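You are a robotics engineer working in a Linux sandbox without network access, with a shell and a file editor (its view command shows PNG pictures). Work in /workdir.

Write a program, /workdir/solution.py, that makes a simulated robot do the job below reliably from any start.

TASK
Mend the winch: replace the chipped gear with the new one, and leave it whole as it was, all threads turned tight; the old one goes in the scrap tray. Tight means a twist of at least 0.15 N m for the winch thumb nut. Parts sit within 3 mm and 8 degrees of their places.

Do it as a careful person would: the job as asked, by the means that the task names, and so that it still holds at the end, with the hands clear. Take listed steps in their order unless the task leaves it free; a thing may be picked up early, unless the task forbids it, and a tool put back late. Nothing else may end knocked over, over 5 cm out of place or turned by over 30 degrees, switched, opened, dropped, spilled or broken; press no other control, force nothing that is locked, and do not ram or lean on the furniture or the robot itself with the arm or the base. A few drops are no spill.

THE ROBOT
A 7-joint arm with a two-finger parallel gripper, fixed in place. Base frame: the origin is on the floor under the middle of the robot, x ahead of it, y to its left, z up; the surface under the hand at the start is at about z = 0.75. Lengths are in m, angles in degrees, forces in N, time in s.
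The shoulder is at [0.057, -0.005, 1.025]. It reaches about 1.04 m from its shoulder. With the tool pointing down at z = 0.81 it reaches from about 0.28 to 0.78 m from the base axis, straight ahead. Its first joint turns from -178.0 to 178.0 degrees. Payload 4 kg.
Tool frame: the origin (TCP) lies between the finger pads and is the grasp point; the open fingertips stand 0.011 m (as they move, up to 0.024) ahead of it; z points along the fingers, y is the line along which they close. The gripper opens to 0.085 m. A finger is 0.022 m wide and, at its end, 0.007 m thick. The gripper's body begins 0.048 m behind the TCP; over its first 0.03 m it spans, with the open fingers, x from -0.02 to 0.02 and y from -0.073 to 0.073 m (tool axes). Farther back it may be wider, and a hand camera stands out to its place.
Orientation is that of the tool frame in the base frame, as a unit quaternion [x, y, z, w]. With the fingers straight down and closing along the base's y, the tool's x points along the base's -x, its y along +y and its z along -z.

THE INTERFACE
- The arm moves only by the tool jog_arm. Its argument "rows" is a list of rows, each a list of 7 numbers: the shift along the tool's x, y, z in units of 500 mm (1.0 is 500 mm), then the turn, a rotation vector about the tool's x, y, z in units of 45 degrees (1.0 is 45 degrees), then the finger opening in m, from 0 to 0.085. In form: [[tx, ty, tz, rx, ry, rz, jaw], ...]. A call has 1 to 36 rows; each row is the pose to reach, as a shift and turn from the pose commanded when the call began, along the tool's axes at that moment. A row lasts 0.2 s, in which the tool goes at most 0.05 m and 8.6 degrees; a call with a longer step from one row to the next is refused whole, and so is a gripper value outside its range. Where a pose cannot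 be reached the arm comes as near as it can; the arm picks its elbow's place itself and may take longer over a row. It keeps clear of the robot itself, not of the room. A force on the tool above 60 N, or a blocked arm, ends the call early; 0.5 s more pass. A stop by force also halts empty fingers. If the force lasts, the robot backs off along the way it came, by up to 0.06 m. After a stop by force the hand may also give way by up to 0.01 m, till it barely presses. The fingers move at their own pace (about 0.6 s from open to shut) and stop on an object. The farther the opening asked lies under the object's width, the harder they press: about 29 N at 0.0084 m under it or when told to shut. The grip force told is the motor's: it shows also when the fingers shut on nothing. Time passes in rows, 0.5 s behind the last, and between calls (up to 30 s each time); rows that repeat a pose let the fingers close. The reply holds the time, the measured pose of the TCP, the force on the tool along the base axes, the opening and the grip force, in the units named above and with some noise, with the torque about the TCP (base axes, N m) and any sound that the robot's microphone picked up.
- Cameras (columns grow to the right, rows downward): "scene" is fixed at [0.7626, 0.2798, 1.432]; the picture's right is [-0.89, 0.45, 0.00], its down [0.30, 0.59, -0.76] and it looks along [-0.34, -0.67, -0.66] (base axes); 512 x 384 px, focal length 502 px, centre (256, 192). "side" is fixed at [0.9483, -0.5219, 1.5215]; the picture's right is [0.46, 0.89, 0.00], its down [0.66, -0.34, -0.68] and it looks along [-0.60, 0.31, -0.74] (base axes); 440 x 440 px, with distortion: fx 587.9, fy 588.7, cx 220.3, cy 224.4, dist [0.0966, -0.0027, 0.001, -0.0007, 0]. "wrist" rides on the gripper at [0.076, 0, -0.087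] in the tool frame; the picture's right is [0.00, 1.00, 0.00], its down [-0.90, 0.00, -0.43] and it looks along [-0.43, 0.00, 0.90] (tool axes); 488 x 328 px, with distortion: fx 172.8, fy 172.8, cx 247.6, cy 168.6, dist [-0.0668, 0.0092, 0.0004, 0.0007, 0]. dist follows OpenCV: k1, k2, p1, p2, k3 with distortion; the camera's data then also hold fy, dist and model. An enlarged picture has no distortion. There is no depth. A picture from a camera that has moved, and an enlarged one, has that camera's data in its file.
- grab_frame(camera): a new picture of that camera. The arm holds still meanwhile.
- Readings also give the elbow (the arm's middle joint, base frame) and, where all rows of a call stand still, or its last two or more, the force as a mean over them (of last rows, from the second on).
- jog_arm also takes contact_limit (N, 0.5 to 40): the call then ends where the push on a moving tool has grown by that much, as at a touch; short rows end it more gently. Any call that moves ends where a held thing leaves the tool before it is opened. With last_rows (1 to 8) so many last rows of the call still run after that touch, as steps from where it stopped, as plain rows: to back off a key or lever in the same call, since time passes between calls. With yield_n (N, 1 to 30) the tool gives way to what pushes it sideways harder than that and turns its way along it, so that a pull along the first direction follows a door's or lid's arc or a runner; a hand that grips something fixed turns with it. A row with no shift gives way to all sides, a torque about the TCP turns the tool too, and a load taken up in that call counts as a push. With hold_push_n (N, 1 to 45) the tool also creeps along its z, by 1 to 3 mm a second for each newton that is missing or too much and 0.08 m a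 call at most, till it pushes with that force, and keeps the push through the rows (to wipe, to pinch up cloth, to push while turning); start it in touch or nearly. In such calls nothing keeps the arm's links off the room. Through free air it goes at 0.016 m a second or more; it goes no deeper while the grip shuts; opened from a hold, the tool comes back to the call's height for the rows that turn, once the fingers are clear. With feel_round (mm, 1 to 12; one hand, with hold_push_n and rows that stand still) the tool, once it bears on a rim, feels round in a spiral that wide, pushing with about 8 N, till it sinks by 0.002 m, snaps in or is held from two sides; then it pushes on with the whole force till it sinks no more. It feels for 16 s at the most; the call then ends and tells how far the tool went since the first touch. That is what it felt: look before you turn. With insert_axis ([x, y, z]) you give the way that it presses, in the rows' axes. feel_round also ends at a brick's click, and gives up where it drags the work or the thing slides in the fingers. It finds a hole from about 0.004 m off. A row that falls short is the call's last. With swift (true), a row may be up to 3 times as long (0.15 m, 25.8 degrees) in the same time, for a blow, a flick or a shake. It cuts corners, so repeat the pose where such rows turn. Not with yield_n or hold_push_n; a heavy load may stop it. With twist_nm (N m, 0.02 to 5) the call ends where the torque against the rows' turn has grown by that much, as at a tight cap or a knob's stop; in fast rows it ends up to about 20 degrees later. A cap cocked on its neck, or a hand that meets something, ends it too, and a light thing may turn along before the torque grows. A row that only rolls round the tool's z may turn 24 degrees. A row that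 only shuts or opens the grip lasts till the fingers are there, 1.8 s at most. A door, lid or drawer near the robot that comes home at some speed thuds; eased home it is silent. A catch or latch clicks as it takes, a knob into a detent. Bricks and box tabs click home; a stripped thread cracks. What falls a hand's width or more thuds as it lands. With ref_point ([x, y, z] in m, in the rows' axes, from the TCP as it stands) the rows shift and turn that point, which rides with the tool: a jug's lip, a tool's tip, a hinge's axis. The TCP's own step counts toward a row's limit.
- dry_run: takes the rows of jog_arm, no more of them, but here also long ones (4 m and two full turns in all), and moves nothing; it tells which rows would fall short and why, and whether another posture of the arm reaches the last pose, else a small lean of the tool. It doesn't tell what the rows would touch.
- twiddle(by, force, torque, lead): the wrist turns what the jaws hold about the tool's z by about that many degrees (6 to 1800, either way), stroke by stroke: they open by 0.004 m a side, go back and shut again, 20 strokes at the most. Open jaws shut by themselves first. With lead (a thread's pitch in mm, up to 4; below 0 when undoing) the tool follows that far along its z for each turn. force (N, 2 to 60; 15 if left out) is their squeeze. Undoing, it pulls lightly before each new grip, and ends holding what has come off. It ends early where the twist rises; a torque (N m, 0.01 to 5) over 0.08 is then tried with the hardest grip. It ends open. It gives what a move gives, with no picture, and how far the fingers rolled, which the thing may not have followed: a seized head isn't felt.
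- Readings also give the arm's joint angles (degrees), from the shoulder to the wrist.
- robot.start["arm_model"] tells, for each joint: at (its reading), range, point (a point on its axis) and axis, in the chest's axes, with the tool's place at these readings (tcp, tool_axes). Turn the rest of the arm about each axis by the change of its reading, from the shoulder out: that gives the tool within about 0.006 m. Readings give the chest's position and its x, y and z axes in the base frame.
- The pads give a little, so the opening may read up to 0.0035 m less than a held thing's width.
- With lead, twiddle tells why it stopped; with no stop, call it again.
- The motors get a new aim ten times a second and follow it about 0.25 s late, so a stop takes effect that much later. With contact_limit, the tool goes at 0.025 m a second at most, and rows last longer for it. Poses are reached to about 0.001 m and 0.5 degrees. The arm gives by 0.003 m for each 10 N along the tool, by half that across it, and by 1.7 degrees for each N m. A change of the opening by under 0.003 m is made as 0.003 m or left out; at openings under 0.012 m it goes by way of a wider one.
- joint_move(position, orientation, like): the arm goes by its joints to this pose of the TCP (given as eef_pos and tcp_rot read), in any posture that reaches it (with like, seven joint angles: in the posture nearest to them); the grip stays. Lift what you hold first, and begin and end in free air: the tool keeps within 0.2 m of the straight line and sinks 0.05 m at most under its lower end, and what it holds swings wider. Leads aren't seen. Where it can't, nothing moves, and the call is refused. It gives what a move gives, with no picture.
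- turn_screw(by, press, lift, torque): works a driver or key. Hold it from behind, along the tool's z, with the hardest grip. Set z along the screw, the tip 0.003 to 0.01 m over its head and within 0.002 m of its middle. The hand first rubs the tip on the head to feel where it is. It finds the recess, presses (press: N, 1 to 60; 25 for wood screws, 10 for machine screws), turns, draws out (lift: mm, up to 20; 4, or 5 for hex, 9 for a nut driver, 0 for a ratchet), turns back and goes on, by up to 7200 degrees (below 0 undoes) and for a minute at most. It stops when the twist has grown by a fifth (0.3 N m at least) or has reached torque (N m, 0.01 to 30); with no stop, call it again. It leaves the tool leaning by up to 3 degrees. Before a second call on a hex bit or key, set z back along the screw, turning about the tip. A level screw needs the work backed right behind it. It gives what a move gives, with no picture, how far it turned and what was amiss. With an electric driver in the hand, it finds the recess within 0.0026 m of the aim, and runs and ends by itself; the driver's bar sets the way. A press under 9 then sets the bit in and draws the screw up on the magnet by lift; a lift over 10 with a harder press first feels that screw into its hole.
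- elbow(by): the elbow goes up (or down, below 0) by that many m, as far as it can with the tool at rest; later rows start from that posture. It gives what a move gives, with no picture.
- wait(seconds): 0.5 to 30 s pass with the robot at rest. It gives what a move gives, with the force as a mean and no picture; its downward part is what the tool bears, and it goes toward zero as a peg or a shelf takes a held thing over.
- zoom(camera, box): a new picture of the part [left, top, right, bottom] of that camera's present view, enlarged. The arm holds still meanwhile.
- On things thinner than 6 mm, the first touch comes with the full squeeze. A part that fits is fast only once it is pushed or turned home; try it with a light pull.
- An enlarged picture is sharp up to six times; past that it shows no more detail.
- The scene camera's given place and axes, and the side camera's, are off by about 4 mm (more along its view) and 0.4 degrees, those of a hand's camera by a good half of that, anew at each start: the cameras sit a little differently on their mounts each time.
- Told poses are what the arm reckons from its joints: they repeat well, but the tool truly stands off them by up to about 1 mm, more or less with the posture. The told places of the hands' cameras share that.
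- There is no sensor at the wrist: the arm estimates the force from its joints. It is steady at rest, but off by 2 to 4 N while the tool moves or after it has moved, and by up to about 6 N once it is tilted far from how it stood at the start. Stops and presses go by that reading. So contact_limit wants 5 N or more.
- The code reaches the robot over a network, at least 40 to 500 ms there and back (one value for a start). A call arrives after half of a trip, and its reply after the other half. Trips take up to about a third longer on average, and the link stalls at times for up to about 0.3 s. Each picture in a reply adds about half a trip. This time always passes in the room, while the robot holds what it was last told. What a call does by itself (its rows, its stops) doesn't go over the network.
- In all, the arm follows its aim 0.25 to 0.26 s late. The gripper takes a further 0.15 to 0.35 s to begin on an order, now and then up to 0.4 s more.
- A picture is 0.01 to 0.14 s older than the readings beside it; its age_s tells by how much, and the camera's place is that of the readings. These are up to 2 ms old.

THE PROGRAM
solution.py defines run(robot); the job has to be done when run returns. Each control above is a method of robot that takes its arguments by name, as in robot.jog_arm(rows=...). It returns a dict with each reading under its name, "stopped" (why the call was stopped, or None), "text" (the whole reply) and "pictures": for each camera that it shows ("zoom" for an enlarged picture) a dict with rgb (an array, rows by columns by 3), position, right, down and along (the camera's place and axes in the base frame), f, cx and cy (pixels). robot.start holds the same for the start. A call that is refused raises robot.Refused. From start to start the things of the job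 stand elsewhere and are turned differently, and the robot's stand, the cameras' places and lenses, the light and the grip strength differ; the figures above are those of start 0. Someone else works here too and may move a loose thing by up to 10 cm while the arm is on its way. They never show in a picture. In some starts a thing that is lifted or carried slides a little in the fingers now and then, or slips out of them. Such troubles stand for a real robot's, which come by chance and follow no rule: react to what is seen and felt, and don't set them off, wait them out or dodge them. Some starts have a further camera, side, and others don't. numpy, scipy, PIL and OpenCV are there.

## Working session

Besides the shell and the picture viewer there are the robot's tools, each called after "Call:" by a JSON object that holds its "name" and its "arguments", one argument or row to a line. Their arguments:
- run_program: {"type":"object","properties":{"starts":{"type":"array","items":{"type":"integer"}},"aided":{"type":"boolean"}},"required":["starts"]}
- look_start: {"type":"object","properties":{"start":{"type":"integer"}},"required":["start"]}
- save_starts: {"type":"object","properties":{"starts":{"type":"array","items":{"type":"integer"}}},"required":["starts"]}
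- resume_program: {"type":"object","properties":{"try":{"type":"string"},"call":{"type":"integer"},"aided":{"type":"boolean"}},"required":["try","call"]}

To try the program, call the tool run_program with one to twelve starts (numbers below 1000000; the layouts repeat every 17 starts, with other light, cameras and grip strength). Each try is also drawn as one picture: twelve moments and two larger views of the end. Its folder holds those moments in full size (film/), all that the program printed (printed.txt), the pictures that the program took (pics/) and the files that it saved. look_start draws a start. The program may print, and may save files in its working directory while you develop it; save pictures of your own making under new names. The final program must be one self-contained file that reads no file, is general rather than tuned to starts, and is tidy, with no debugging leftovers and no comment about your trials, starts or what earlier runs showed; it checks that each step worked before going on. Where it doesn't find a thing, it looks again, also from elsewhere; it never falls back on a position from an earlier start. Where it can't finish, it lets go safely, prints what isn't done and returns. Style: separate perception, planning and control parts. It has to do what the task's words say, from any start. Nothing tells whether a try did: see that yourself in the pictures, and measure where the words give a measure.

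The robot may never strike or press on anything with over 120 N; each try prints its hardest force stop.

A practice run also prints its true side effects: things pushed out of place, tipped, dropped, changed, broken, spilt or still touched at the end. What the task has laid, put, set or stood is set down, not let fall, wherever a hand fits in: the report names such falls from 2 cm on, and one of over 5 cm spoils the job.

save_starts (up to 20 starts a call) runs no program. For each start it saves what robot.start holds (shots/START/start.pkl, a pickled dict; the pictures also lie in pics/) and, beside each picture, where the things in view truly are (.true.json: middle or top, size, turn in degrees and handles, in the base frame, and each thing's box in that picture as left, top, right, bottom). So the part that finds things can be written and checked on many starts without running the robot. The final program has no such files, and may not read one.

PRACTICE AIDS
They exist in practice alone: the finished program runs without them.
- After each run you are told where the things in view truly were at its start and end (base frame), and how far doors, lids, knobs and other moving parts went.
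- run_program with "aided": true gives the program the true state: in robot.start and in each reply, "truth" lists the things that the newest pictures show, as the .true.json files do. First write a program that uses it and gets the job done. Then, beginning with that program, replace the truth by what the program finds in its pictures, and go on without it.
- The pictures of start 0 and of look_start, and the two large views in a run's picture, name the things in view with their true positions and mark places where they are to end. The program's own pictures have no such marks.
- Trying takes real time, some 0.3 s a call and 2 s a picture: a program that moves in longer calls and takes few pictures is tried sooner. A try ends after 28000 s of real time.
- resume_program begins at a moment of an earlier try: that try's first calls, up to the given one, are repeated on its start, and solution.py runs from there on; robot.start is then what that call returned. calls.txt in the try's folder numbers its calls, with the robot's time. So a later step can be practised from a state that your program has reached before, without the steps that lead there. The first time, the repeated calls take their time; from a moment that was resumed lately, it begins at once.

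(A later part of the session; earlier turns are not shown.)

```bash
cd /workdir && cat dev/src/e_control.py | tail -n +415; cat dev/src/b_things.py; cat dev/src/z_footer.py
```

```text
        self.arm.set_jaw(part.width + JAW_CLEARANCE)

    def put_down(self, hand, floor):
        """From over a pose of the hand, lowers the held part onto a floor, lets go and looks at it."""
        arm, part = self.arm, self.bench.held
        if arm.feel_to(hand.p[2] + 8, 9) > 0 or abs(arm.press(hand.p[2])) > 8:
            self.bench.keep_off((hand * part.grip).p)
            raise Trouble(f"the {part.name} did not come to rest where it should")
        self.let_go()
        if part.pose.tilt < 8:
            part.pose = Pose.upright(part.pose.p, part.pose.yaw).at_height(floor)
        self.retreat()
        self.eyes.locate(part)

    def set_aside(self):
        hand = plan_parking(self.bench, self.arm.pose)
        if hand is None:
            raise Trouble("there is no free place on the bench")
        self.carry(hand.moved(UP * CARRY_HEIGHT))
        self.put_down(hand, self.bench.z)

    def park(self, part):
        if not self.bench.stands_on_bench(part):
            self.take(part)
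            self.set_aside()

    def scrap(self, gear):
        """Sets the gear down in the tray, having checked from over it that the tray has not moved."""
        bench = self.bench
        self.take(gear)
        for _ in range(3):
            aim = bench.tray.pose(UP * TRAY_FLOOR)
            wrist = np.clip(wrist_angle(self.arm.pose), -WRIST_RANGE, WRIST_RANGE)
            hand = Pose.upright(aim + UP * gear.grip_z, bearing(aim) + wrist)
            self.carry(hand.moved(UP * (CARRY_HEIGHT - TRAY_FLOOR)))
            if not self.eyes.spot_tray([self.eyes.look()]):
                raise Trouble("the scrap tray is not where it was")
            if level_distance(bench.tray.pose.p, aim) < 8:
                self.put_down(hand, aim[2])
                if not bench.in_tray(gear):
                    raise Trouble(f"the {gear.name} is not in the tray")
                return
        raise Trouble("the scrap tray does not stay put")

    def check_scrap(self):
        self.eyes.survey()
        if not self.bench.in_tray(self.bench.old):
            self.scrap(self.bench.old)

    # ------------------------------------------------------------------------- work on the winch

    def fit(self, part):
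        """Puts a gear or the bar on its seat, and looks that it stays there."""
        bench = self.bench
        if part.shape is GEAR:
            self.hover(Pose.upright(bench.seat(part).p, work_yaw(bench.winch.pose)))
            self.eyes.remeasure(bench.motor)
        self.put_on_pin(part, 0)
        self.retreat()
        self.eyes.locate(part)
        if not part.mounted or part.pose.p[2] > bench.seat(part).p[2] + 2.5:
            raise Trouble(f"the {part.name} is not on its seat")

    def put_on_pin(self, part, rest):
        """Takes a part, slides it down its pin to the height over its seat where it rests, and lets go."""
        bench, arm = self.bench, self.arm
        tip = part.pin_z - part.seat.p[2] - rest
        self.take(part)
        self.eyes.check_grip()
        for _ in range(3):
            hand = plan_seating(bench, arm.pose).moved(UP * rest)
            self.carry(hand.moved(UP * (tip + 6)))
            arm.settle(hand.moved(UP * (tip + 6)), part.grip.p, tries=2)
            gap = arm.press(hand.p[2])
            if gap > tip - 4:
                arm.feel_for_hole()
                gap = arm.press(hand.p[2])
            if part.shape in (GEAR, DRUM) and 2 < gap < 12:
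                gap = self.ease_into_mesh(hand)
            if abs(gap) > 2:
                self.eyes.check_grip()
            seat = bench.seat(part).moved(UP * rest)
            off = (arm.pose * part.grip).p - seat.p
            if off[2] < 2 and np.linalg.norm(off) < 6:
                self.let_go()
                return bench.place(part, Pose.upright(seat.p, part.pose.yaw))
            self.eyes.remeasure(bench.winch)
            self.draw_out(max(tip - off[2] - 3, 1))
        raise Trouble(f"the {part.name} does not go on")

    def ease_into_mesh(self, hand):
        """Turns a gear that rests on the teeth of its mate, pushing lightly, till it drops in."""
        self.arm.roll(16, 0, 1.5, hold_push_n=4)
        return self.arm.press(hand.p[2])

    def stroke(self, nut, centre, angle):
        """Grips a nut at one end of the wrist's range and turns it; the fingers stay shut."""
        arm, start, width = self.arm, -np.sign(angle) * WRIST_RANGE, nut.holds[0].width
        arm.roll(start - arm.wrist, width + JAW_CLEARANCE)
        arm.go(Pose.upright(centre, bearing(centre) + start))
        if not arm.roll(angle, 0) or abs(arm.opening - width) > 3.5:
            arm.set_jaw(width + JAW_CLEARANCE)
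            raise Trouble(f"the fingers could not turn the {nut.name}")

    def unscrew(self, nut, centre):
        """Turns a nut till a light pull shows it to be off the thread, and keeps hold of it."""
        arm, lead = self.arm, THREAD_PITCH * self.STROKE / 360
        left = max(THREAD_LENGTH - (nut.pose.p[2] - self.bench.seat(nut).p[2]), 0)
        risen = 0.0
        for _ in range(int(left / lead) + 5):
            self.stroke(nut, centre + UP * risen, self.STROKE)
            risen = min(risen + lead, left)
            if risen == left:
                if arm.nudge(5) > 2.2:
                    nut.pose = Pose(arm.pose.p - UP * nut.grip_z, nut.pose.R)
                    return
                arm.nudge(-5)
        arm.set_jaw(nut.holds[0].width + JAW_CLEARANCE)
        raise Trouble(f"the {nut.name} does not come off")

    def screw_on(self, nut):
        """Runs a nut down its stud, turns it tight, and looks that it is down on the bar."""
        bench, arm = self.bench, self.arm
        self.put_on_pin(nut, THREAD_LENGTH)
        centre = bench.seat(nut)(UP * nut.grip_z)
        for left in np.arange(THREAD_LENGTH / THREAD_PITCH * 360, 0, -self.STROKE):
            self.stroke(nut, centre + UP * (left / 360 * THREAD_PITCH - 0.4), -min(self.STROKE, left + 60))
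        arm.set_jaw(nut.width + JAW_CLEARANCE)
        arm.settle(Pose.upright(centre, bearing(centre) + 30))
        tight = any(arm.twist_tight(self.TIGHT) for _ in range(4))
        arm.set_jaw(nut.width + JAW_CLEARANCE)
        bench.place(nut, bench.seat(nut))
        self.retreat()
        if not tight:
            raise Trouble(f"the {nut.name} is not tight")
        height = self.eyes.height_on_pin(nut)
        if height is None or height > 2:
            self.eyes.inspect(nut, nut.pose(nut.shape.middle))
            if nut.lost or not nut.mounted or nut.pose.p[2] > bench.seat(nut).p[2] + 2:
                raise Trouble(f"the {nut.name} is not down on the bar")


def run(robot):
    Job(robot).run()

# ======================================================================= the winch, parts and hand

# The winch's frame lies on the bench under the middle of the bar, x toward the motor.
STUDS_X, GEAR_X, DRUM_X, MOTOR_X = (72.0, -72.0), 12.0, -24.0, 46.0
DECK_Z, BAR_Z, NUT_Z, SHAFT_TIP_Z, STUD_TIP_Z = 36.0, 66.0, 76.0, 72.6, 90.0
WHEEL_TEETH, PINION_TEETH, DRUM_TEETH = 24, 10, 26
WHEEL_FIRST_TOOTH = 7.5
THREAD_PITCH, THREAD_LENGTH = 1.0, 6.0
TRAY_FLOOR = 4.0
BENCH_Z = 750.0  # roughly; the true height is felt

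FRAME = Shape(
    [Slab(rectangle(167.4, 71.5), 0, DECK_Z + 0.3, "blue", [DECK_Z + 0.3])]
    + [Slab(circle(6, x), DECK_Z, BAR_Z, "blue") for x in STUDS_X]
    + [Slab(circle(3, x), BAR_Z, STUD_TIP_Z - 1) for x in STUDS_X]
    + [Slab(circle(2, x), DECK_Z, SHAFT_TIP_Z - 1) for x in (GEAR_X, DRUM_X)],
    [(circle(2, x), STUD_TIP_Z) for x in STUDS_X]
    + [(circle(1.3, x), SHAFT_TIP_Z) for x in (GEAR_X, DRUM_X)])
MOTOR = Shape([Slab(cog(PINION_TEETH), 0, 8.6, None, [8.6])])
GEAR = Shape([Slab(cog(WHEEL_TEETH, WHEEL_FIRST_TOOTH), 0, 6.7, "yellow", [0, 6.7]),
              Slab(cog(PINION_TEETH), 6.7, 18.7, "yellow", [6.7, 18.7]),
              Slab(circle(5.9), 18.7, 29, "yellow", [29])], [(circle(2.9), z) for z in (0, 29)])
DRUM = Shape([Slab(cog(DRUM_TEETH), 9.5, 16, "red", [9.5, 16]),
              Slab(circle(6), 0, 9.5, "red", [0]),
              Slab(circle(11), 16, 27),
              Slab(circle(11.9), 27, 29, "red", [27, 29])], [(circle(2.9), z) for z in (0, 29)])
BAR = Shape([Slab(rectangle(168, 20), 0, 10, "white", [0, 10])],
            [(circle(3.3 if x in STUDS_X else 2.4, x), z) for x in (*STUDS_X, GEAR_X, DRUM_X) for z in (0, 10)])
NUT = Shape([Slab(circle(12.85), 3.7, 14, "green", [3.7, 14]), Slab(circle(6), 0, 3.7, "green", [0])],
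            [(circle(3.7), z) for z in (0, 14)])
TRAY = Shape([Slab(rectangle(88, 100), 0, TRAY_FLOOR, "orange")]
             + [Slab(box(x, x + 4, -50, 50), 0, 24, "orange") for x in (-44, 40)]
             + [Slab(box(-44, 44, y, y + 4), 0, 24, "orange") for y in (-50, 46)])
WHOLE_WINCH = FRAME.carrying([(GEAR, GEAR_X, DECK_Z, False), (DRUM, DRUM_X, DECK_Z, False),
                              (MOTOR, MOTOR_X, DECK_Z, False), (BAR, 0, BAR_Z, True)]
                             + [(NUT, x, NUT_Z, True) for x in STUDS_X])


class Hold:
    """A way to grip a part: across a width, on a face that reaches from low to high over its foot.
    The fingertips stay above floor. An edgewise hold closes along the part's axis."""

    def __init__(self, width, low, high, floor=-np.inf, edgewise=False):
        self.width, self.middle, self.floor, self.edgewise = width, UP * (low + high) / 2, floor, edgewise


class Thing:
    """Something on the bench. A part of the winch also has a seat there (x, z), the height of the
    pin that it goes over, and holds. It is fitted by the first, the fingertips at a height over its
    foot. While a thing is lost, its pose is the last that was known."""

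    def __init__(self, name, shape, seat=None, pin_z=None, holds=(), tips_z=None):
        self.name, self.shape, self.pin_z, self.holds = name, shape, pin_z, holds
        self.seat = seat and Pose([seat[0], 0, seat[1]])
        self.grip_z = holds and tips_z + fingertip_depth(holds[0].width)
        self.pose, self.lost, self.mounted = None, True, False
        self.grip = self.width = None  # while it is held: its pose in the hand, and the width gripped
        self.grasps_tried = []


NUT_HOLDS = [Hold(25.7, 3.7, 14)]
BAR_HOLDS = [Hold(20, 0, 10), Hold(10, 0, 10, edgewise=True)]
DRUM_HOLDS = [Hold(23.8, 22, 29, floor=17), Hold(55.2, 9.5, 16)]
GEAR_HOLDS = [Hold(11.8, 18.7, 29, floor=19.5), Hold(51.2, 0, 6.7)]

PAD_HALF_WIDTH = 11.0
JAW_CLEARANCE = 14.0


def fingertip_depth(opening):
    """How far the fingertips stand out beyond the TCP."""
    return float(np.interp(opening, [13, 26, 45, 65, 85], [24.3, 23.8, 21.9, 17.8, 11.0]))


@lru_cache(maxsize=None)
def hand_shape(opening):
    tip, inner = -fingertip_depth(opening), opening / 2
    links = [(11.5, inner + 8, tip, tip + 20), (13, inner + 16, tip + 20, tip + 38),
             (16, inner + 28, tip + 38, 32), (20, min(inner + 42, 73), 32, 48)]
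    fingers = [Slab(box(-half, half, side * inner, side * outer), low, high)
               for half, outer, low, high in links for side in (-1, 1)]
    return Shape(fingers + [Slab(box(-12, 12, -70, 70), 48, 58), Slab(box(-20, 20, -70, 70), 58, 78),
                            Slab(circle(42), 78, 160), Slab(box(-60, -35, -18, 18), 82, 125)])


@lru_cache(maxsize=None)
def hand_skin(width):
    """Points on the hand, with its camera and the forearm, as it closes on a width."""
    rest = Shape([Slab(box(62, 100, -15, 15), 79, 120), Slab(circle(46), 170, 270)])
    shut = hand_shape(round(width)).slabs[:2]
    return np.vstack([hand_shape(round(width + JAW_CLEARANCE)).skin, rest.skin, *(slab.corners for slab in shut)])


# ---- development logging
import pickle as _pickle, traceback as _tb, time as _time, random as _random
_CFG = __CFG__
class _Rec:
    def __init__(s, robot):
        s._r = robot; s.start = robot.start; s.Refused = robot.Refused; s._f = open('log.pkl', 'wb'); s._n = 0
        s.truth = {}; s.drop_in = None; s.t = 0
        _pickle.dump(('start', {}, robot.start), s._f)
    def _call(s, name, **kw):
        r = getattr(s._r, name)(**kw); s._n += 1; s.t = r.get('time', s.t)
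        _pickle.dump((name, kw, r), s._f); s._f.flush()
        if r.get('pictures'): s.truth = r.get('truth', [])
        if r.get('stopped') and not {'contact_limit','feel_round','by'} & set(kw) or 'left' in (r.get('stopped') or '') or r.get('heard'):
            print('   ! call', s._n, name, r.get('stopped'), r.get('heard'))
        return r
    def __getattr__(s, name):
        def call(**kw):
            if name == 'jog_arm' and s.drop_in is not None and _JOB[0].arm.load_width and 'hold_push_n' not in kw:
                rows = kw['rows']
                if s.drop_in < len(rows):
                    k, s.drop_in = s.drop_in, None
                    w = min(_JOB[0].bench.held.width + 8, 85) / 1000
                    rows = rows[:k] + [row[:6] + [w] for row in rows[k:k + 3]]
                    rows += [rows[-1]] * 2
                    r = s._call(name, rows=rows)
                    print('   ! injected drop at', np.array(r['eef_pos']) * 1000 - _JOB[0].bench.winch.pose.p)
                    return s._call(name, rows=[[0] * 7])
                s.drop_in -= len(rows)
            return s._call(name, **kw)
        return call
_JOB = []
def _fmt(x):
    if isinstance(x, Pose): return '<%s yaw %.1f lean %s>' % (x.p.round(1), x.yaw, x.lean[:2].round(1))
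    if isinstance(x, Grasp): return 'Grasp(%s %.0f %s)' % (_fmt(x.hand), x.width, x.working)
    if isinstance(x, Thing): return x.name
    if isinstance(x, Shape): return [k for k, v in globals().items() if v is x][0]
    if isinstance(x, (tuple, list)): return ' '.join(map(_fmt, x))
    if isinstance(x, (float, np.floating)): return '%.2f' % x
    return str(x)
def _spy(owner, name, show=lambda *a: ''):
    f = owner[name] if isinstance(owner, dict) else getattr(owner, name)
    def g(*a, **k):
        t = _time.process_time(); r = f(*a, **k)
        print('   %d/%.0fs %s %s -> %s (%.1fs)' % (_JOB[1]._n, _JOB[1].t, name, show(*a), _fmt(r), _time.process_time() - t))
        return r
    if isinstance(owner, dict): owner[name] = g
    else: setattr(owner, name, g)
def _truth(shape):
    key = {GEAR: ('new gear', 'chipped'), DRUM: ('drum',), NUT: ('thumb',), BAR: ('bridge',)}[shape]
    return ' '.join('%s t%s y%s' % ((np.array(t['centre']) * 1000).round(), t['tilt'], t['yaw']) for t in _JOB[1].truth if 'tilt' in t and any(k in t['name'] for k in key))
_G = globals()
_spy(_G, 'pinpoint', lambda v, s, *a: _fmt(s)); _spy(_G, 'measure_grip', lambda v, s, g: _fmt([s, g]))
_spy(_G, 'find_lying', lambda v, s, n, *a: '%s near %s TRUE %s' % (_fmt(s), n.round(), _truth(s))); _spy(_G, 'find_tray'); _spy(_G, 'scarred_share')
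_spy(_G, 'plan_grasp', lambda b, p: p.name); _spy(_G, 'plan_parking'); _spy(HandCamera, 'calibrate')
_spy(Arm, 'press'); _spy(Arm, 'nudge'); _spy(Arm, 'twist_tight'); _spy(Arm, 'feel_for_hole'); _spy(Job, 'ease_into_mesh'); _spy(Lookout, 'height_on_pin')
def _topple_lean(shape, axis):
    tilts = np.degrees(np.arccos(np.clip(turn_matrix(LEANS)[:, 2] @ axis, -1, 1)))
    best = np.argmax(tilts); return Pose.turned(*LEANS[best]), 180 - tilts[best]
def _scenario(job, rec):
    rng = _random.Random(int(abs(rec.start['eef_pos'][0]) * 1e4) + int(rec.start['pictures']['scene']['rgb'].sum()) + _CFG.get('seed', 0))
    close_on, attempt, used = Job.close_on, Job.attempt, {}
    def my_attempt(self, name, action, *parts):
        used['step'] = name
        return attempt(self, name, action, *parts)
    def my_close(self, part, grasp):
        close_on(self, part, grasp)
        rec.drop_in = None
        if grasp.working and used['step'] not in used and rng.random() < _CFG.get('drop', 0):
            used[used['step']] = 1
            rec.drop_in = rng.randrange(*_CFG.get('rows', (0, 22)))
    Job.close_on, Job.attempt = my_close, my_attempt
    if _CFG.get('topple'):
        steps = Job.steps
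        def topple(part):
            real_lean, real_work, real_locate = _G['righting_lean'], _G['working_grasps'], Lookout.locate
            _G['righting_lean'] = _topple_lean; _G['working_grasps'] = lambda *a: []
            try:
                for _ in range(rng.choice(_CFG['topple'])):
                    job.close_on(part, job.choose_grasp(part)); job.draw_out(30)
                    hand = plan_parking(job.bench, job.arm.pose); job.carry(hand.moved(UP * 36)); job.put_down(hand, job.bench.z)
            finally:
                _G['righting_lean'], _G['working_grasps'] = real_lean, real_work
        def my_steps(self):
            S = steps(self); b = self.bench
            return S[:7] + [x for part in (b.new, b.drum, b.nuts[0], b.nuts[1]) for x in (('topple ' + part.name, topple, part), ('right ' + part.name, self.park, part))] + (S[7:] if _CFG.get('finish') else [])
        Job.steps = my_steps
def run(robot):
    np.set_printoptions(suppress=True, precision=2)
    import io, contextlib
    buf = io.StringIO()
    with contextlib.redirect_stdout(buf):
        try:
            rec = _Rec(robot); job = Job(rec); _JOB[:] = [job, rec]; _scenario(job, rec); job.run()
        except Exception: print(_tb.format_exc())
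    open('full.txt', 'w').write(buf.getvalue())
    print('\n'.join(l[:150] for l in buf.getvalue().splitlines() if not l.startswith(('   ', 'Done')) or l.startswith(('   !', '    ')) and 'None thud' not in l))
```

```bash
cd /workdir && cat dev/src/a_geometry.py; ls runs | tail -20
```

```text
"""Mend the winch: swap its chipped gear for the new one and put it together again.

Order of work: both thumb nuts, the bridge bar and the drum gear come off and are parked on the
bench; the chipped gear goes into the scrap tray; the new gear, the drum gear, the bar and the nuts
go on, and the nuts are turned tight.

Lengths are in mm and angles in degrees; only Arm and View see the robot's own units. The hand's
frame has its origin at the TCP, z up along the fingers, x toward the hand camera and y along the
line on which the fingers close.
"""
import copy
import itertools
from functools import cached_property, lru_cache

import cv2
import numpy as np
from scipy import ndimage
from scipy.spatial.transform import Rotation

# ======================================================================================= geometry

UP = np.array([0.0, 0.0, 1.0])


def wrap(angle, period=360.0):
    return (angle + period / 2) % period - period / 2


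def bearing(vector):
    return np.degrees(np.arctan2(vector[1], vector[0]))


def unit(vectors):
    return vectors / (np.linalg.norm(vectors, axis=-1, keepdims=True) + 1e-9)


def level_distance(one, other):
    return np.linalg.norm(one[..., :2] - other[..., :2], axis=-1)


def span(half, step):
    """Evenly spaced values from -half to half, zero among them."""
    count = int(half / step)
    return np.arange(-count, count + 1) * float(step)


def lattice(*axes):
    return np.array(list(itertools.product(*axes)), float)


def turn_matrix(vector):
    return Rotation.from_rotvec(vector, degrees=True).as_matrix()


def turn_vector(matrix):
    return Rotation.from_matrix(matrix).as_rotvec(degrees=True)


class Pose:
    """A rigid placement. Calling it maps points; a * b is b as given in a's frame."""

    def __init__(self, p=(0, 0, 0), R=np.eye(3)):
        self.p, self.R = np.array(p, float), R

    @staticmethod
    def upright(p, yaw=0.0):
        return Pose(p, turn_matrix(UP * yaw))

    @staticmethod
    def turned(x=0.0, y=0.0, z=0.0):
        return Pose(R=turn_matrix([x, y, z]))

    def __call__(self, points):
        return np.asarray(points) @ self.R.T + self.p

    def __mul__(self, other):
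        return Pose(self(other.p), self.R @ other.R)

    def inv(self):
        return Pose(-self.p @ self.R, self.R.T)

    def moved(self, shift=(0, 0, 0), turn=(0, 0, 0)):
        """Shifted, and turned about its own origin, both in the outer axes."""
        return Pose(self.p + shift, turn_matrix(turn) @ self.R)

    def at_height(self, z):
        return Pose([self.p[0], self.p[1], z], self.R)

    @property
    def yaw(self):
        return bearing([self.R[0, 0] + self.R[1, 1], self.R[1, 0] - self.R[0, 1]])

    @property
    def lean(self):
        """The turn that follows the yaw, in the axes that the yaw gives."""
        return turn_vector(turn_matrix(-UP * self.yaw) @ self.R)

    @property
    def tilt(self):
        return np.degrees(np.arccos(np.clip(self.R[2, 2], -1, 1)))


def circle(radius, x=0.0):
    angles = np.linspace(0, 2 * np.pi, 48, endpoint=False)
    return np.c_[x + radius * np.cos(angles), radius * np.sin(angles)]


def box(x0, x1, y0, y1):
    return np.array([[x1, y1], [x0, y1], [x0, y0], [x1, y0]], float)


def rectangle(length, width):
    return box(-length / 2, length / 2, -width / 2, width / 2)


def cog(teeth, first=0.0):
    """Outline of a module 2 spur gear whose first tooth points along the given angle."""
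    radii = teeth + np.array([-2.32, 0.0, 1.7, 1.7, 0.0, -2.32])
    root = 1.65 if teeth > 12 else 1.42
    flanks = np.arcsin(np.array([-root, -1.32, -0.5, 0.5, 1.32, root]) / radii)
    angles = np.radians(first + np.arange(teeth)[:, None] * 360 / teeth) + flanks
    return np.stack([radii * np.cos(angles), radii * np.sin(angles)], -1).reshape(-1, 2)


def trace(outline, height, spacing):
    """Points spread evenly along an outline at a height, and the outline's direction at each."""
    sides = np.roll(outline, -1, axis=0) - outline
    lengths = np.linalg.norm(sides, axis=1)
    starts = np.r_[0, np.cumsum(lengths)]
    stations = np.arange(0.4 * spacing, starts[-1], spacing)
    side = np.searchsorted(starts, stations) - 1
    directions = sides[side] / lengths[side, None]
    points = outline[side] + directions * (stations - starts[side])[:, None]
    return np.c_[points, np.full(len(side), height)], np.c_[directions, np.zeros(len(side))]


class Slab:
    """An outline extruded from low to high; rims are the heights where it shows as an edge."""

    GRAIN = 0.2

    def __init__(self, outline, low, high, colour=None, rims=()):
        self.outline, self.low, self.high, self.colour, self.rims = outline, low, high, colour, rims
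        hull = cv2.convexHull(outline.astype(np.float32))[:, 0]
        self.corners = np.vstack([np.c_[hull, np.full(len(hull), z)] for z in (low, high)])
        self.area = cv2.contourArea(outline.astype(np.float32))
        gaps = 1 - np.sqrt(self.area / cv2.contourArea(hull))
        self.bulk = self.corners - 0.7 * gaps * (self.corners - self.corners.mean(0)) * [1, 1, 0]

    def shifted(self, x, z, rims=True):
        return Slab(self.outline + [x, 0], self.low + z, self.high + z, self.colour,
                    [rim + z for rim in self.rims if rims])

    @cached_property
    def _raster(self):
        origin = self.outline.min(0) - 1
        cells = (self.outline - origin) / self.GRAIN
        inside = np.zeros((cells.max(0)[::-1] + 5).astype(int), np.uint8)
        cv2.fillPoly(inside, [np.round(cells * 16).astype(np.int32)], 1, shift=4)
        return origin, cv2.erode(inside, np.ones((3, 3))) > 0

    def hides(self, points, eye):
        """Which of the points the slab covers, as seen from the eye."""
        origin, inside = self._raster
        rays = eye - points
        ends = (np.array([[self.low + 0.1], [self.high - 0.1]]) - points[:, 2]) / (rays[:, 2] + 1e-9)
        enter, leave = np.clip(np.sort(ends, axis=0), 0, 1)
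        stations = enter[:, None] + (leave - enter)[:, None] * np.linspace(0, 1, 12)
        cells = (points[:, None, :2] + stations[..., None] * rays[:, None, :2] - origin) / self.GRAIN
        cells = np.clip(np.round(cells), 0, np.array(inside.shape[::-1]) - 1).astype(int)
        return (leave > enter) & inside[cells[..., 1], cells[..., 0]].any(1)


class Shape:
    """A solid made of slabs, with marks (outline, height) on its faces. The first slab is the main
    one: the solid is sought by its colour and its middle."""

    def __init__(self, slabs, marks=()):
        self.slabs, self.marks, self.colour = slabs, marks, slabs[0].colour
        self.corners = np.vstack([slab.corners for slab in slabs])
        self.height = self.corners[:, 2].max()
        self.radius = np.linalg.norm(self.corners[:, :2], axis=1).max()
        self.middle = UP * (slabs[0].low + slabs[0].high) / 2
        self.footprint = slabs[0].area

    @cached_property
    def edges(self):
        """Points and directions on the rims and marks; closer on small ones, so that holes count."""
        lines = [(slab.outline, rim) for slab in self.slabs for rim in slab.rims] + list(self.marks)
        traces = [trace(outline, height, np.sqrt(cv2.arcLength(outline.astype(np.float32), True)) / 12)
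                  for outline, height in lines]
        return tuple(np.vstack(part) for part in zip(*traces))

    @cached_property
    def skin(self):
        """Points spread over the sides and the undersides."""
        rings = []
        for slab in self.slabs:
            hull = slab.corners[:len(slab.corners) // 2, :2].astype(float)
            spacing = np.sqrt(cv2.arcLength(hull.astype(np.float32), True)) / 2
            rings += [trace(hull, z, spacing)[0]
                      for z in np.linspace(slab.low, slab.high, 2 + int((slab.high - slab.low) / 25))]
            rings.append(trace((hull + 2 * hull.mean(0)) / 3, slab.low, spacing)[0])
        return np.vstack(rings)

    @cached_property
    def resting_tilts(self):
        """The tilts at which the solid can lie on a flat bench, rolled about its x."""
        hull = cv2.convexHull(self.corners[:, 1:].astype(np.float32))[:, 0]
        sides = np.roll(hull, -1, axis=0) - hull
        return np.unique(np.round(np.abs(bearing(sides[np.linalg.norm(sides, axis=1) > 5].T))))

    def hides(self, points, eye):
        return np.any([slab.hides(points, eye) for slab in self.slabs], axis=0)

    def carrying(self, loads):
        """This shape with others on it, each given as (shape, x, z, whether its edges count)."""
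        slabs = [slab.shifted(x, z, rims) for shape, x, z, rims in loads for slab in shape.slabs]
        marks = [(outline + [x, 0], height + z)
                 for shape, x, z, rims in loads if rims for outline, height in shape.marks]
        return Shape(self.slabs + slabs, list(self.marks) + marks)

019_start10
019_start11
019_start2
019_start5
019_start8
019_start9
020_start4
021_start12
021_start13
022_start13
022_start15
023_start16
023_start17
023_start18
024_start19
024_start20
024_start21
024_start22
025_start23
025_start24
```

```bash
cd /workdir && cat dev/src/c_perception.py
```

```text
# ===================================================================================== perception

# Colour: (hue, how far off the hue may be, least saturation)
HUES = {"red": (357, 13, 0.33), "orange": (21, 9, 0.42), "yellow": (50, 12, 0.48),
        "green": (128, 32, 0.24), "blue": (219, 13, 0.33)}
LABELS = {colour: number for number, colour in enumerate([None, *HUES, "white"])}

# How far a fit may stray from its guess, as (x, y, z, turns about x, y, z).
STANDING = np.array([3, 3, 0.02, 0.01, 0.01, 3])
ON_A_PIN = np.array([0.3, 0.3, 3, 0.01, 0.01, 3])
IN_THE_HAND = np.array([3, 0.5, 3, 0.3, 4, 3])
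NEARLY_KNOWN = np.array([1.5, 1.5, 0.3, 0.01, 0.01, 0.5])
LEVEL = np.array([5, 5, 5, 0.05, 0.05, 3])
ANY_WAY = np.array([3, 3, 3, 5, 5, 5])
CAMERA_MOUNT = np.array([2, 2, 2, 0.25, 0.25, 0.25])
STILL = np.zeros((1, 3))


def camera_pose(picture):
    axes = np.array([picture["right"], picture["down"], picture["along"]]).T
    return Pose(np.array(picture["position"]) * 1000, Rotation.from_matrix(axes).as_matrix())


def lens_matrix(picture):
    return np.array([[picture["f"], 0, picture["cx"] - 0.5],
                     [0, picture.get("fy", picture["f"]), picture["cy"] - 0.5], [0, 0, 1]])


class View:
    """A picture with its camera. blockers are the (shape, pose) pairs that ride in front of it."""

    def __init__(self, picture, correction=Pose()):
        lens = lens_matrix(picture)
        self.rgb = np.ascontiguousarray(picture["rgb"], np.uint8)
        if picture.get("dist") is not None:
            self.rgb = cv2.undistort(self.rgb, lens, np.array(picture["dist"], float))
        self.focal, self.centre = lens.diagonal()[:2], lens[:2, 2]
        self.size = np.array(self.rgb.shape[1::-1])
        self.told = camera_pose(picture)
        self.pose = self.told * correction
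        self.hand, self.blockers = None, []

    def from_hand(self):
        """The same view with the hand's frame as the outer frame."""
        view, back = copy.copy(self), self.hand.inv()
        view.pose, view.hand = back * self.pose, Pose()
        view.blockers = [(shape, back * pose) for shape, pose in self.blockers]
        return view

    def project(self, points):
        local = self.pose.inv()(points)
        return local[..., :2] / np.maximum(local[..., 2:], 1) * self.focal + self.centre

    def contains(self, pixels, margin=0):
        return ((pixels >= margin) & (pixels <= self.size - 1 - margin)).all(-1)

    def ray(self, pixel):
        return self.pose.R @ np.r_[(pixel - self.centre) / self.focal, 1]

    def hit(self, pixel, height):
        """Where a pixel's ray meets a level plane."""
        ray = self.ray(pixel)
        return self.pose.p + ray * (height - self.pose.p[2]) / min(ray[2], -1e-3)

    def scale(self, point):
        """Pixels to the mm at a point."""
        return self.focal[0] / max(self.pose.inv()(point)[2], 1)

    @cached_property
    def smooth(self):
        return cv2.GaussianBlur(self.rgb.astype(np.float32), (0, 0), 0.8)

    @cached_property
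    def labels(self):
        """The colour of each pixel. White is what is pale, and bluer than the bench around it."""
        hue, saturation, value = cv2.split(cv2.cvtColor(self.smooth / 255, cv2.COLOR_RGB2HSV))
        labels = np.zeros(hue.shape, np.uint8)
        reach = int(np.clip(40 * self.scale(self.hit(self.centre, BENCH_Z)), 9, 151)) | 1
        blue = self.smooth[..., 2]
        around = cv2.morphologyEx(blue, cv2.MORPH_OPEN, np.ones((reach, reach), np.uint8))
        around = np.maximum(around, cv2.blur(around, (reach, reach)))
        labels[(saturation < 0.22) & (blue > 1.22 * around + 5)] = LABELS["white"]
        for colour, (middle, spread, least) in HUES.items():
            labels[(np.abs(wrap(hue - middle)) < spread) & (saturation > least) & (value > 0.1)] = LABELS[colour]
        return labels

    def painted(self, corner_sets):
        """The pixels within the outline of any of the sets of points."""
        canvas = np.zeros(self.size[::-1], np.uint8)
        for corners in corner_sets:
            if corners[:, 2].min() < self.pose.p[2] - 15:
                self.paint(canvas, corners, 1)
        return canvas > 0

    def paint(self, canvas, corners, value, origin=0):
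        hull = cv2.convexHull(np.clip(self.project(corners) - origin, -9e3, 9e3).astype(np.float32))
        cv2.fillConvexPoly(canvas, np.round(hull * 16).astype(np.int32), value, shift=4)

    def unexplained(self, colour, solids):
        """The pixels of a colour that none of the solids accounts for."""
        known = self.painted(pose(slab.corners * [1.08, 1.08, 1]) for shape, pose in [*self.blockers, *solids]
                             for slab in shape.slabs if slab.colour == colour)
        return (self.labels == LABELS[colour]) & ~ndimage.binary_dilation(known, iterations=2)

    def blobs(self, colour, solids=(), join=3):
        """Patches of a colour, as (middle, area in pixels)."""
        mask = cv2.morphologyEx(self.unexplained(colour, solids).astype(np.uint8), cv2.MORPH_CLOSE,
                                np.ones((join, join), np.uint8))
        _, _, stats, middles = cv2.connectedComponentsWithStats(mask)
        return list(zip(middles[1:], stats[1:, cv2.CC_STAT_AREA]))

    def covered(self, solids, floor):
        """The pixels in which the hand or the solids may cover what lies at a height."""
        slabs = (pose(slab.corners) for shape, pose in [*self.blockers, *solids] for slab in shape.slabs)
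        return self.painted(corners for corners in slabs if corners[:, 2].max() > floor + 5)

    def overlap(self, shape, pose, covered):
        """How well the shape's colours match the picture (0 to 1), and the share of it in sight."""
        pixels = self.project(pose(shape.corners))
        margin = 0.15 * np.ptp(pixels, axis=0).min() + 2
        wanted = np.array([pixels.min(0) - margin, pixels.max(0) + margin])
        (left, top), (right, bottom) = window = np.clip(wanted, 0, self.size).astype(int)
        if right - left < 3 or bottom - top < 3:
            return 0.0, 0.0
        canvas = np.zeros((bottom - top, right - left), np.uint8)
        upward = 1 if pose.inv()(self.pose.p)[2] > shape.middle[2] else -1
        for slab in sorted(shape.slabs, key=lambda slab: upward * (slab.low + slab.high)):
            self.paint(canvas, pose(slab.bulk), LABELS[slab.colour], window[0])
        seen = ~covered[top:bottom, left:right]
        expected, found = canvas[seen], self.labels[top:bottom, left:right][seen]
        matches = [np.sum((expected == label) & (found == label)) / max(np.sum((expected == label) | (found == label)), 1)
                   for label in {LABELS[slab.colour] for slab in shape.slabs if slab.colour}]
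        in_frame = canvas.size / np.prod(wanted[1] - wanted[0])
        return np.mean(matches), in_frame * np.count_nonzero(expected) / max(np.count_nonzero(canvas), 1)

    @cached_property
    def contrast(self):
        """The picture on a scale where a step tells the ratio of two colours."""
        levels = np.log(self.smooth + 20)
        return levels - 0.4 * levels.mean(2, keepdims=True)

    def shows(self, points, solids):
        """Which of the points lie in the picture, hidden by neither the hand nor the solids."""
        shown = self.contains(self.project(points), 3)
        for solid, place in [*solids, *self.blockers]:
            shown[shown] = ~solid.hides(place.inv()(points[shown]), place.inv()(self.pose.p))
        return shown

    def visible_edges(self, shape, pose, solids):
        """The shape's edge points that are in sight, and the direction across each in the picture."""
        points, directions = pose(shape.edges[0]), shape.edges[1] @ pose.R.T
        shown = self.shows(points, [(shape, pose), *solids])
        points = points[shown]
        along = unit(self.project(points + 0.1 * directions[shown]) - self.project(points))
        return points, along[:, ::-1] * [1, -1]

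    def slopes(self, blur):
        """Structure tensor (xx, xy, yy) of the picture, scaled to tell the height of a step."""
        image = cv2.GaussianBlur(self.contrast, (0, 0), blur)
        down, right = (2.5 * blur * slope for slope in np.gradient(image, axis=(0, 1)))
        return np.stack([(right * right).sum(2), (right * down).sum(2), (down * down).sum(2)], -1)

    def nearest_edges(self, pixels, normals, reach):
        """For the best edge along each normal: how far off it lies in pixels, how clear it is (0 to
        1) and how far its step is one of brightness (-1 to 1)."""
        steps = span(reach + 1.5, 0.5)
        spots = (pixels[:, None] + steps[:, None] * normals[:, None]).astype(np.float32)
        profile = cv2.remap(self.smooth, spots[..., 0], spots[..., 1], cv2.INTER_CUBIC,
                            borderMode=cv2.BORDER_REPLICATE)
        rises = (profile[:, 2:] - profile[:, :-2]) / (profile.mean(1, keepdims=True) + 20)
        slope = np.linalg.norm(rises - 0.4 * rises.mean(2, keepdims=True), axis=2)
        before, here, after, steps = slope[:, :-2], slope[:, 1:-1], slope[:, 2:], steps[2:-2]
        merit = (here >= before) * (here > after) * np.minimum(here, 0.25) * np.exp(-(steps / reach) ** 2)
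        best = np.arange(len(merit)), merit.argmax(1)
        bend = np.minimum(before[best] - 2 * here[best] + after[best], -1e-6)
        clarity = (merit[best] > 0) * np.clip((here[best] - 0.015) / 0.06, 0, 1)
        offsets = (steps[best[1]] + 0.25 * (before[best] - after[best]) / bend) * (clarity > 0)
        return offsets, clarity, np.tanh(8 * rises[:, 1:-1][best].mean(1))


def best_by_edges(views, shape, poses, solids=(), shifts=STILL, turns=STILL):
    """Of the poses, each tried at all the shifts and turns about the shape's middle, the one whose
    edges show best."""
    slopes = [view.slopes(max(1.0, 0.45 * view.scale(poses[0].p))) for view in views]
    spins, best = turn_matrix(turns), (-1.0, poses[0])
    for pose in poses:
        pivot, scores = pose(shape.middle), np.zeros((len(shifts), len(turns)))
        for view, slope in zip(views, slopes):
            points, normals = view.visible_edges(shape, pose, solids)
            if len(points) < 20:
                continue
            stride = 1 + len(points) // 400
            x, y = normals[::stride].T
            points = (points[::stride] - pivot) @ spins.transpose(0, 2, 1) + pivot + shifts[:, None, None]
            pixels = np.clip(np.round(view.project(points)), 0, view.size - 1).astype(int)
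            xx, xy, yy = np.moveaxis(slope[pixels[..., 1], pixels[..., 0]], -1, 0)
            across = np.maximum(xx * x * x + 2 * xy * x * y + yy * y * y, 0)
            scores += np.clip(np.sqrt(across) - np.sqrt(np.maximum(xx + yy - across, 0)), 0, 0.25).mean(-1)
        if scores.max() > max(best[0], 0):
            shift, turn = np.unravel_index(scores.argmax(), scores.shape)
            best = (scores.max(), Pose(pivot + shifts[shift], spins[turn] @ pose.R) * Pose(-shape.middle))
    return best[1]


def fit_edges(views, shape, guess, slack, solids=(), mount_slack=np.full(6, 1e-4)):
    """Least-squares fit of a shape to the edges in the views. Gives its pose, the share of its
    edges that were found, and the correction of the camera's mount. The last unknown of the fit is
    how far bright things bleed into dark ones."""
    change, prior = np.zeros(13), np.diag(1 / np.r_[slack, mount_slack, 0.5] ** 2)
    pose, correction, views = guess, Pose(), [(copy.copy(view), view.pose) for view in views]
    for reach_mm in (1.2, 1.2, 0.8, 0.6, 0.5):
        normal, pull, found = prior.copy(), -prior @ change, [np.zeros(1)]
        for view, told in views:
            view.pose = told * correction
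            points, normals = view.visible_edges(shape, pose, solids)
            if len(points) < 20:
                continue
            reach = max(reach_mm * view.scale(pose.p), 1.5)
            offsets, clarity, bright = view.nearest_edges(view.project(points), normals, reach)
            offsets -= bright * change[12]
            local = view.pose.inv()(points)
            flat = normals * view.focal / local[:, 2:]
            rates = np.c_[flat, -(flat * local[:, :2]).sum(1) / local[:, 2]]
            outer = rates @ view.pose.R.T
            rows = np.c_[outer, np.radians(np.cross(points - pose.p, outer)),
                         -rates, -np.radians(np.cross(local, rates)), bright]
            weights = 0.5 * clarity / (1 + (offsets / (0.4 * reach)) ** 2)
            normal += rows.T @ (rows * weights[:, None])
            pull += rows.T @ (offsets * weights)
            found.append((clarity > 0.2) & (np.abs(offsets) < 0.6 * reach))
        change += np.linalg.solve(normal, pull)
        pose, correction = guess.moved(change[:3], change[3:6]), Pose().moved(change[6:9], change[9:12])
    return pose, np.concatenate(found).mean(), correction


def climb(score, pose, moves, scales):
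    """Improves a pose by trying each move (shift and turn) both ways, in ever smaller steps."""
    best = score(pose)
    for scale in scales:
        for _ in range(6):
            before = best
            for move, sign in itertools.product(moves, (scale, -scale)):
                other = pose.moved(sign * move[:3], sign * move[3:])
                value = score(other)
                if value > best:
                    best, pose = value, other
            if best == before:
                break
    return best, pose


def colour_score(views, shape, solids, floor):
    """A function that tells how well a pose of the shape matches the colours in the views."""
    covered = [view.covered(solids, floor) & ~view.unexplained(shape.colour, solids) for view in views]

    def score(pose):
        matches, shares = np.array([view.overlap(shape, pose, mask) for view, mask in zip(views, covered)]).T
        return matches @ shares / max(shares.sum(), 0.5)
    return score


def sightings(views, shape, floor, solids):
    """Places where the views show a patch that suits the shape, as (place, how many views do)."""
    groups = []
    for view in views:
        for middle, area in view.blobs(shape.colour, solids):
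            place = view.hit(middle, floor + 12)
            if 0.1 < area / view.scale(place) ** 2 / shape.footprint < 4:
                near = [group for group in groups if level_distance(np.mean(group, axis=0), place) < 30]
                if near:
                    near[0].append(place)
                else:
                    groups.append([place])
    return [(np.mean(group, axis=0), min(len(group), len(views))) for group in groups]


def find_tray(views, places, floor, solids):
    """The best (match, pose) of the scrap tray at any of the places."""
    score = colour_score(views, TRAY, solids, floor)
    guesses = [max((Pose.upright(place, yaw).at_height(floor) for yaw in range(0, 180, 10)), key=score)
               * Pose.turned(z=quarter) for place in places for quarter in (0, 90)]
    return max((climb(score, guess, np.eye(6)[[0, 1, 5]], (8, 4, 2, 1)) for guess in guesses if score(guess) > 0.12),
               key=lambda item: item[0], default=(0.0, None))


def find_whole_winch(view):
    """The best (match, pose) of the whole winch in a view, by way of its two nuts."""
    score = colour_score([view], WHOLE_WINCH, (), BENCH_Z)
    nuts = [view.hit(middle, BENCH_Z + NUT_Z + 10) for middle, area in view.blobs(NUT.colour) if area > 12]
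    guesses = [Pose.upright((one + other) / 2, bearing(one - other)).at_height(BENCH_Z)
               for one, other in itertools.permutations(nuts, 2)
               if abs(np.linalg.norm(one - other) - np.ptp(STUDS_X)) < 20]
    return climb(score, max(guesses, key=score), np.eye(6)[[0, 1, 5]], (4, 2, 1)) if guesses else (0.0, None)


def yaw_choices(shape, pose, unknown):
    """The turns of a part about its own axis that are worth trying."""
    if shape is BAR and unknown:
        turns = np.r_[span(4, 0.8), span(4, 0.8) + 180]
    elif shape in (BAR, FRAME, WHOLE_WINCH):
        turns = span(2.4 if unknown else 0.8, 0.8)
    else:
        turns = {GEAR: span(7.5, 2.5), DRUM: span(7, 2.3), MOTOR: span(18, 3)}.get(shape, [0])
    return [pose * Pose.turned(z=turn) for turn in turns]


def with_pinion_phase(views, shape, pose, solids):
    """A gear's wheel looks the same tooth after tooth; its pinion tells which tooth is which."""
    if shape is not GEAR:
        return pose
    turns = [pose * Pose.turned(z=turn) for turn in np.arange(-90, 90, 360 / WHEEL_TEETH)]
    return best_by_edges(views, Shape(GEAR.slabs[1:]), turns, solids)


def pinpoint(view, shape, guess, solids, slack=STANDING, reach=(7, 7, 0)):
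    """The exact pose of an upright thing near a guess, and the share of its edges that show."""
    shifts = lattice(span(reach[0], 1), span(reach[1], 1), span(reach[2], 2))
    pose = best_by_edges([view], shape, yaw_choices(shape, guess, reach[0] > 2), solids, shifts)
    pose = with_pinion_phase([view], shape, fit_edges([view], shape, pose, slack, solids)[0], solids)
    return fit_edges([view], shape, pose, slack, solids)[:2]


def patch_middle(views, shape, near, solids):
    """The middle in space of the largest patch of the shape's colour around a point."""
    normal, pull = 0.002 * np.eye(3), 0.002 * near
    for view in views:
        scale, aim = view.scale(near), view.project(near)
        blobs = [(area / (1 + (np.linalg.norm(middle - aim) / scale / 40) ** 2), middle)
                 for middle, area in view.blobs(shape.colour, solids, int(6 * scale) | 1)
                 if area / scale ** 2 > 0.08 * shape.footprint]
        if blobs:
            ray = unit(view.ray(max(blobs, key=lambda blob: blob[0])[1]))
            across = np.eye(3) - np.outer(ray, ray)
            normal, pull = normal + across, pull + across @ view.pose.p
    return np.linalg.solve(normal, pull)


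def guesses_by_colour(score, shape, middle):
    """Likely poses of a shape's middle, as (pose, whether its tilt is in doubt): the best ways of
    resting on something flat, and the best pose at any tilt, either way up."""
    def improved(poses, free):
        levers, climbs = [8 if shape is BAR else shape.radius, shape.radius, shape.radius], []
        for pose in poses:
            axes = zip(pose.R.T, levers) if free else [(UP, shape.radius)]
            moves = ([np.r_[axis, 0, 0, 0] for axis in pose.R.T]
                     + [np.r_[0, 0, 0, np.degrees(axis / lever)] for axis, lever in axes])
            climbs.append(climb(score, pose, moves, (4, 2, 1, 0.5)))
        return [pose for match, pose in sorted(climbs, key=lambda item: -item[0])]

    rests = improved([max((Pose.upright(middle, yaw) * Pose.turned(x=tilt) for yaw in range(0, 360, 10)), key=score)
                      for tilt in shape.resting_tilts], False)
    tilted = improved(rests, True)[0]
    tilted = [tilted, *improved([tilted * Pose.turned(x=180)], True)]
    return [(pose, False) for pose in rests[:3]] + [(pose, True) for pose in tilted]


def find_lying(views, shape, near, solids, bench_z):
    """A part near a point, however it lies: its pose, how well its colours match and the share of
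    its edges that show. Of two poses that fit alike, the one that explains more edges wins."""
    middle, to_foot = patch_middle(views, shape, near, solids), Pose(-shape.middle)
    middle[2] = np.clip(middle[2], bench_z + 3, bench_z + 100)
    colours, fits = colour_score(views, shape, solids, middle[2]), []

    def score(centred):
        pose = centred * to_foot
        return colours(pose) - 0.03 * max(bench_z - 1 - pose(shape.corners)[:, 2].min(), 0)

    for centred, doubtful in guesses_by_colour(score, shape, middle):
        pose = centred * to_foot
        if doubtful and shape is not BAR:
            turns = lattice(span(12, 2), span(12, 2), [0]) @ pose.R.T
            pose = best_by_edges(views, shape, yaw_choices(shape, pose, False), solids, span(2, 2)[:, None] * UP, turns)
        shifts = lattice(span(2, 1), span(2, 1), span(4, 2))
        pose = best_by_edges(views, shape, yaw_choices(shape, pose, True), solids, shifts)
        pose = with_pinion_phase(views, shape, fit_edges(views, shape, pose, ANY_WAY, solids)[0], solids)
        pose, share, _ = fit_edges(views, shape, pose, ANY_WAY, solids)
        match = score(pose * to_foot.inv())
        shown = np.mean([len(view.visible_edges(shape, pose, solids)[0]) for view in views]) / len(shape.edges[0])
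        fits.append((match + 2 * shown * (share - 0.4) - 0.05 * doubtful, pose, match, share))
    pose, match, share = max(fits, key=lambda fit: fit[0])[1:]
    if shape is BAR and pose.tilt > 90:
        pose = pose * to_foot.inv() * Pose.turned(x=180) * to_foot
    return pose, match, share


def scarred_share(view, pose, solids):
    """The share of an upright gear's face that shows the dark scars of broken teeth."""
    points = pose(trace(circle(17.5), GEAR.slabs[0].high, 0.5)[0])
    columns, rows = np.round(view.project(points[view.shows(points, [(GEAR, pose), *solids])])).astype(int).T
    red, foreign = view.smooth[rows, columns, 0], view.labels[rows, columns] != LABELS[GEAR.colour]
    return np.sum(foreign & (red < 0.6 * red.max(initial=0))) / max(len(red), 1)


def measure_grip(view, shape, guess):
    """How a part sits in the hand, and the share of its edges that show."""
    view, pivot = view.from_hand(), Pose(UP * -18)
    pitches = [pivot.moved(turn=(0, pitch, 0)) * pivot.inv() * guess for pitch in span(21, 3)]
    poses = [pose for pitched in pitches for pose in yaw_choices(shape, pitched, False)]
    fits = []
    for pose in (guess, best_by_edges([view], shape, poses, (), lattice(span(7, 1), [0], np.arange(-10, 5, 1.5)))):
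        pose = fit_edges([view], shape, pose, IN_THE_HAND)[0]
        fits.append(fit_edges([view], shape, pose, IN_THE_HAND)[:2])
    return max(fits, key=lambda fit: fit[1])


def bench_tones(view, points):
    """Warmth, greenness and log brightness of the picture at the points; nan where they are hidden."""
    pixels = view.project(points)
    columns, rows = np.moveaxis(np.clip(np.round(pixels), 0, view.size - 1).astype(int), -1, 0)
    red, green, blue = np.moveaxis(view.smooth[rows, columns], -1, 0)
    total = red + green + blue + 1
    tones = np.stack([(red - blue) / total, (2 * green - red - blue) / total, np.log(total)], -1)
    tones[~view.contains(pixels, 2) | view.covered((), points[..., 2].min())[rows, columns]] = np.nan
    return tones


def bare_bench(views, points, sample):
    """Which of the points some view shows to be bare bench, as it looks at most sample points."""
    bare = np.zeros(points.shape[:-1], bool)
    for view in views:
        reference = bench_tones(view, sample)
        if np.isfinite(reference[:, 0]).sum() > 20:
            off = np.nan_to_num(bench_tones(view, points) - np.nanmedian(reference, axis=0), nan=9)
            bare |= ((off > [-0.03, -0.035, -0.8]) & (off < [0.07, 0.035, 0.4])).all(-1)
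    return bare


class HandCamera:
    """Takes enlarged pictures from the hand and knows how the camera truly sits on it."""

    def __init__(self, robot, arm):
        self.robot, self.arm = robot, arm
        self.frame = robot.start["pictures"]["wrist"]
        self.size = np.array(self.frame["rgb"].shape[1::-1], float)
        self.mount = arm.pose.inv() * camera_pose(self.frame)
        self.correction = Pose()

    def look(self, points=None, margin=10):
        """A view that just holds the points and a margin in mm; with none, all there is to see."""
        middle, size = self.size / 2, self.size
        if points is not None:
            local = (self.arm.pose * self.mount).inv()(points)
            local[:, 2] = np.maximum(local[:, 2], 0.6 * np.linalg.norm(local[:, :2], axis=1))
            pixels = cv2.projectPoints(local, np.zeros(3), np.zeros(3), lens_matrix(self.frame),
                                       np.array(self.frame.get("dist", np.zeros(5)), float))[0][:, 0]
            extent = np.ptp(pixels, axis=0) + 2 * margin * self.frame["f"] / local[:, 2].mean()
            size = self.size * np.clip((extent / self.size).max(), 1 / 6, 1)
            middle = np.clip((pixels.min(0) + pixels.max(0)) / 2, size / 2, self.size - size / 2)
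        reply = self.robot.zoom(camera="wrist", box=np.r_[middle - size / 2, middle + size / 2].tolist())
        view = View(reply["pictures"]["zoom"], self.correction)
        view.hand = view.told * self.mount.inv()
        view.blockers = [(hand_shape(round(self.arm.opening)), view.hand)]
        return view

    def calibrate(self, views, winch):
        """Finds the mount's error from views of the whole winch, all round and from two heights.
        Gives the winch's pose and the share of its edges that show."""
        apart = [pinpoint(view, WHOLE_WINCH, winch, (), LEVEL, (9, 9, 4))[0] for view in views]
        winch = Pose.upright(np.mean([pose.p for pose in apart], axis=0),
                             winch.yaw + np.mean([wrap(pose.yaw - winch.yaw) for pose in apart]))
        shifts = [(winch.p - pose.p) @ view.pose.R for pose, view in zip(apart, views)]
        rest = Pose(np.mean(shifts, axis=0))
        for _ in range(2):
            self.correction = self.correction * rest
            for view in views:
                view.pose = view.told * self.correction
            winch, share, rest = fit_edges(views, WHOLE_WINCH, winch, LEVEL, mount_slack=CAMERA_MOUNT)
        self.correction = self.correction * rest
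        return winch, share

    def raise_by(self, height):
        """Moves the camera along the hand, the one error that views from all round cannot show."""
        self.correction = self.correction.moved(self.mount.R.T @ UP * height)
```

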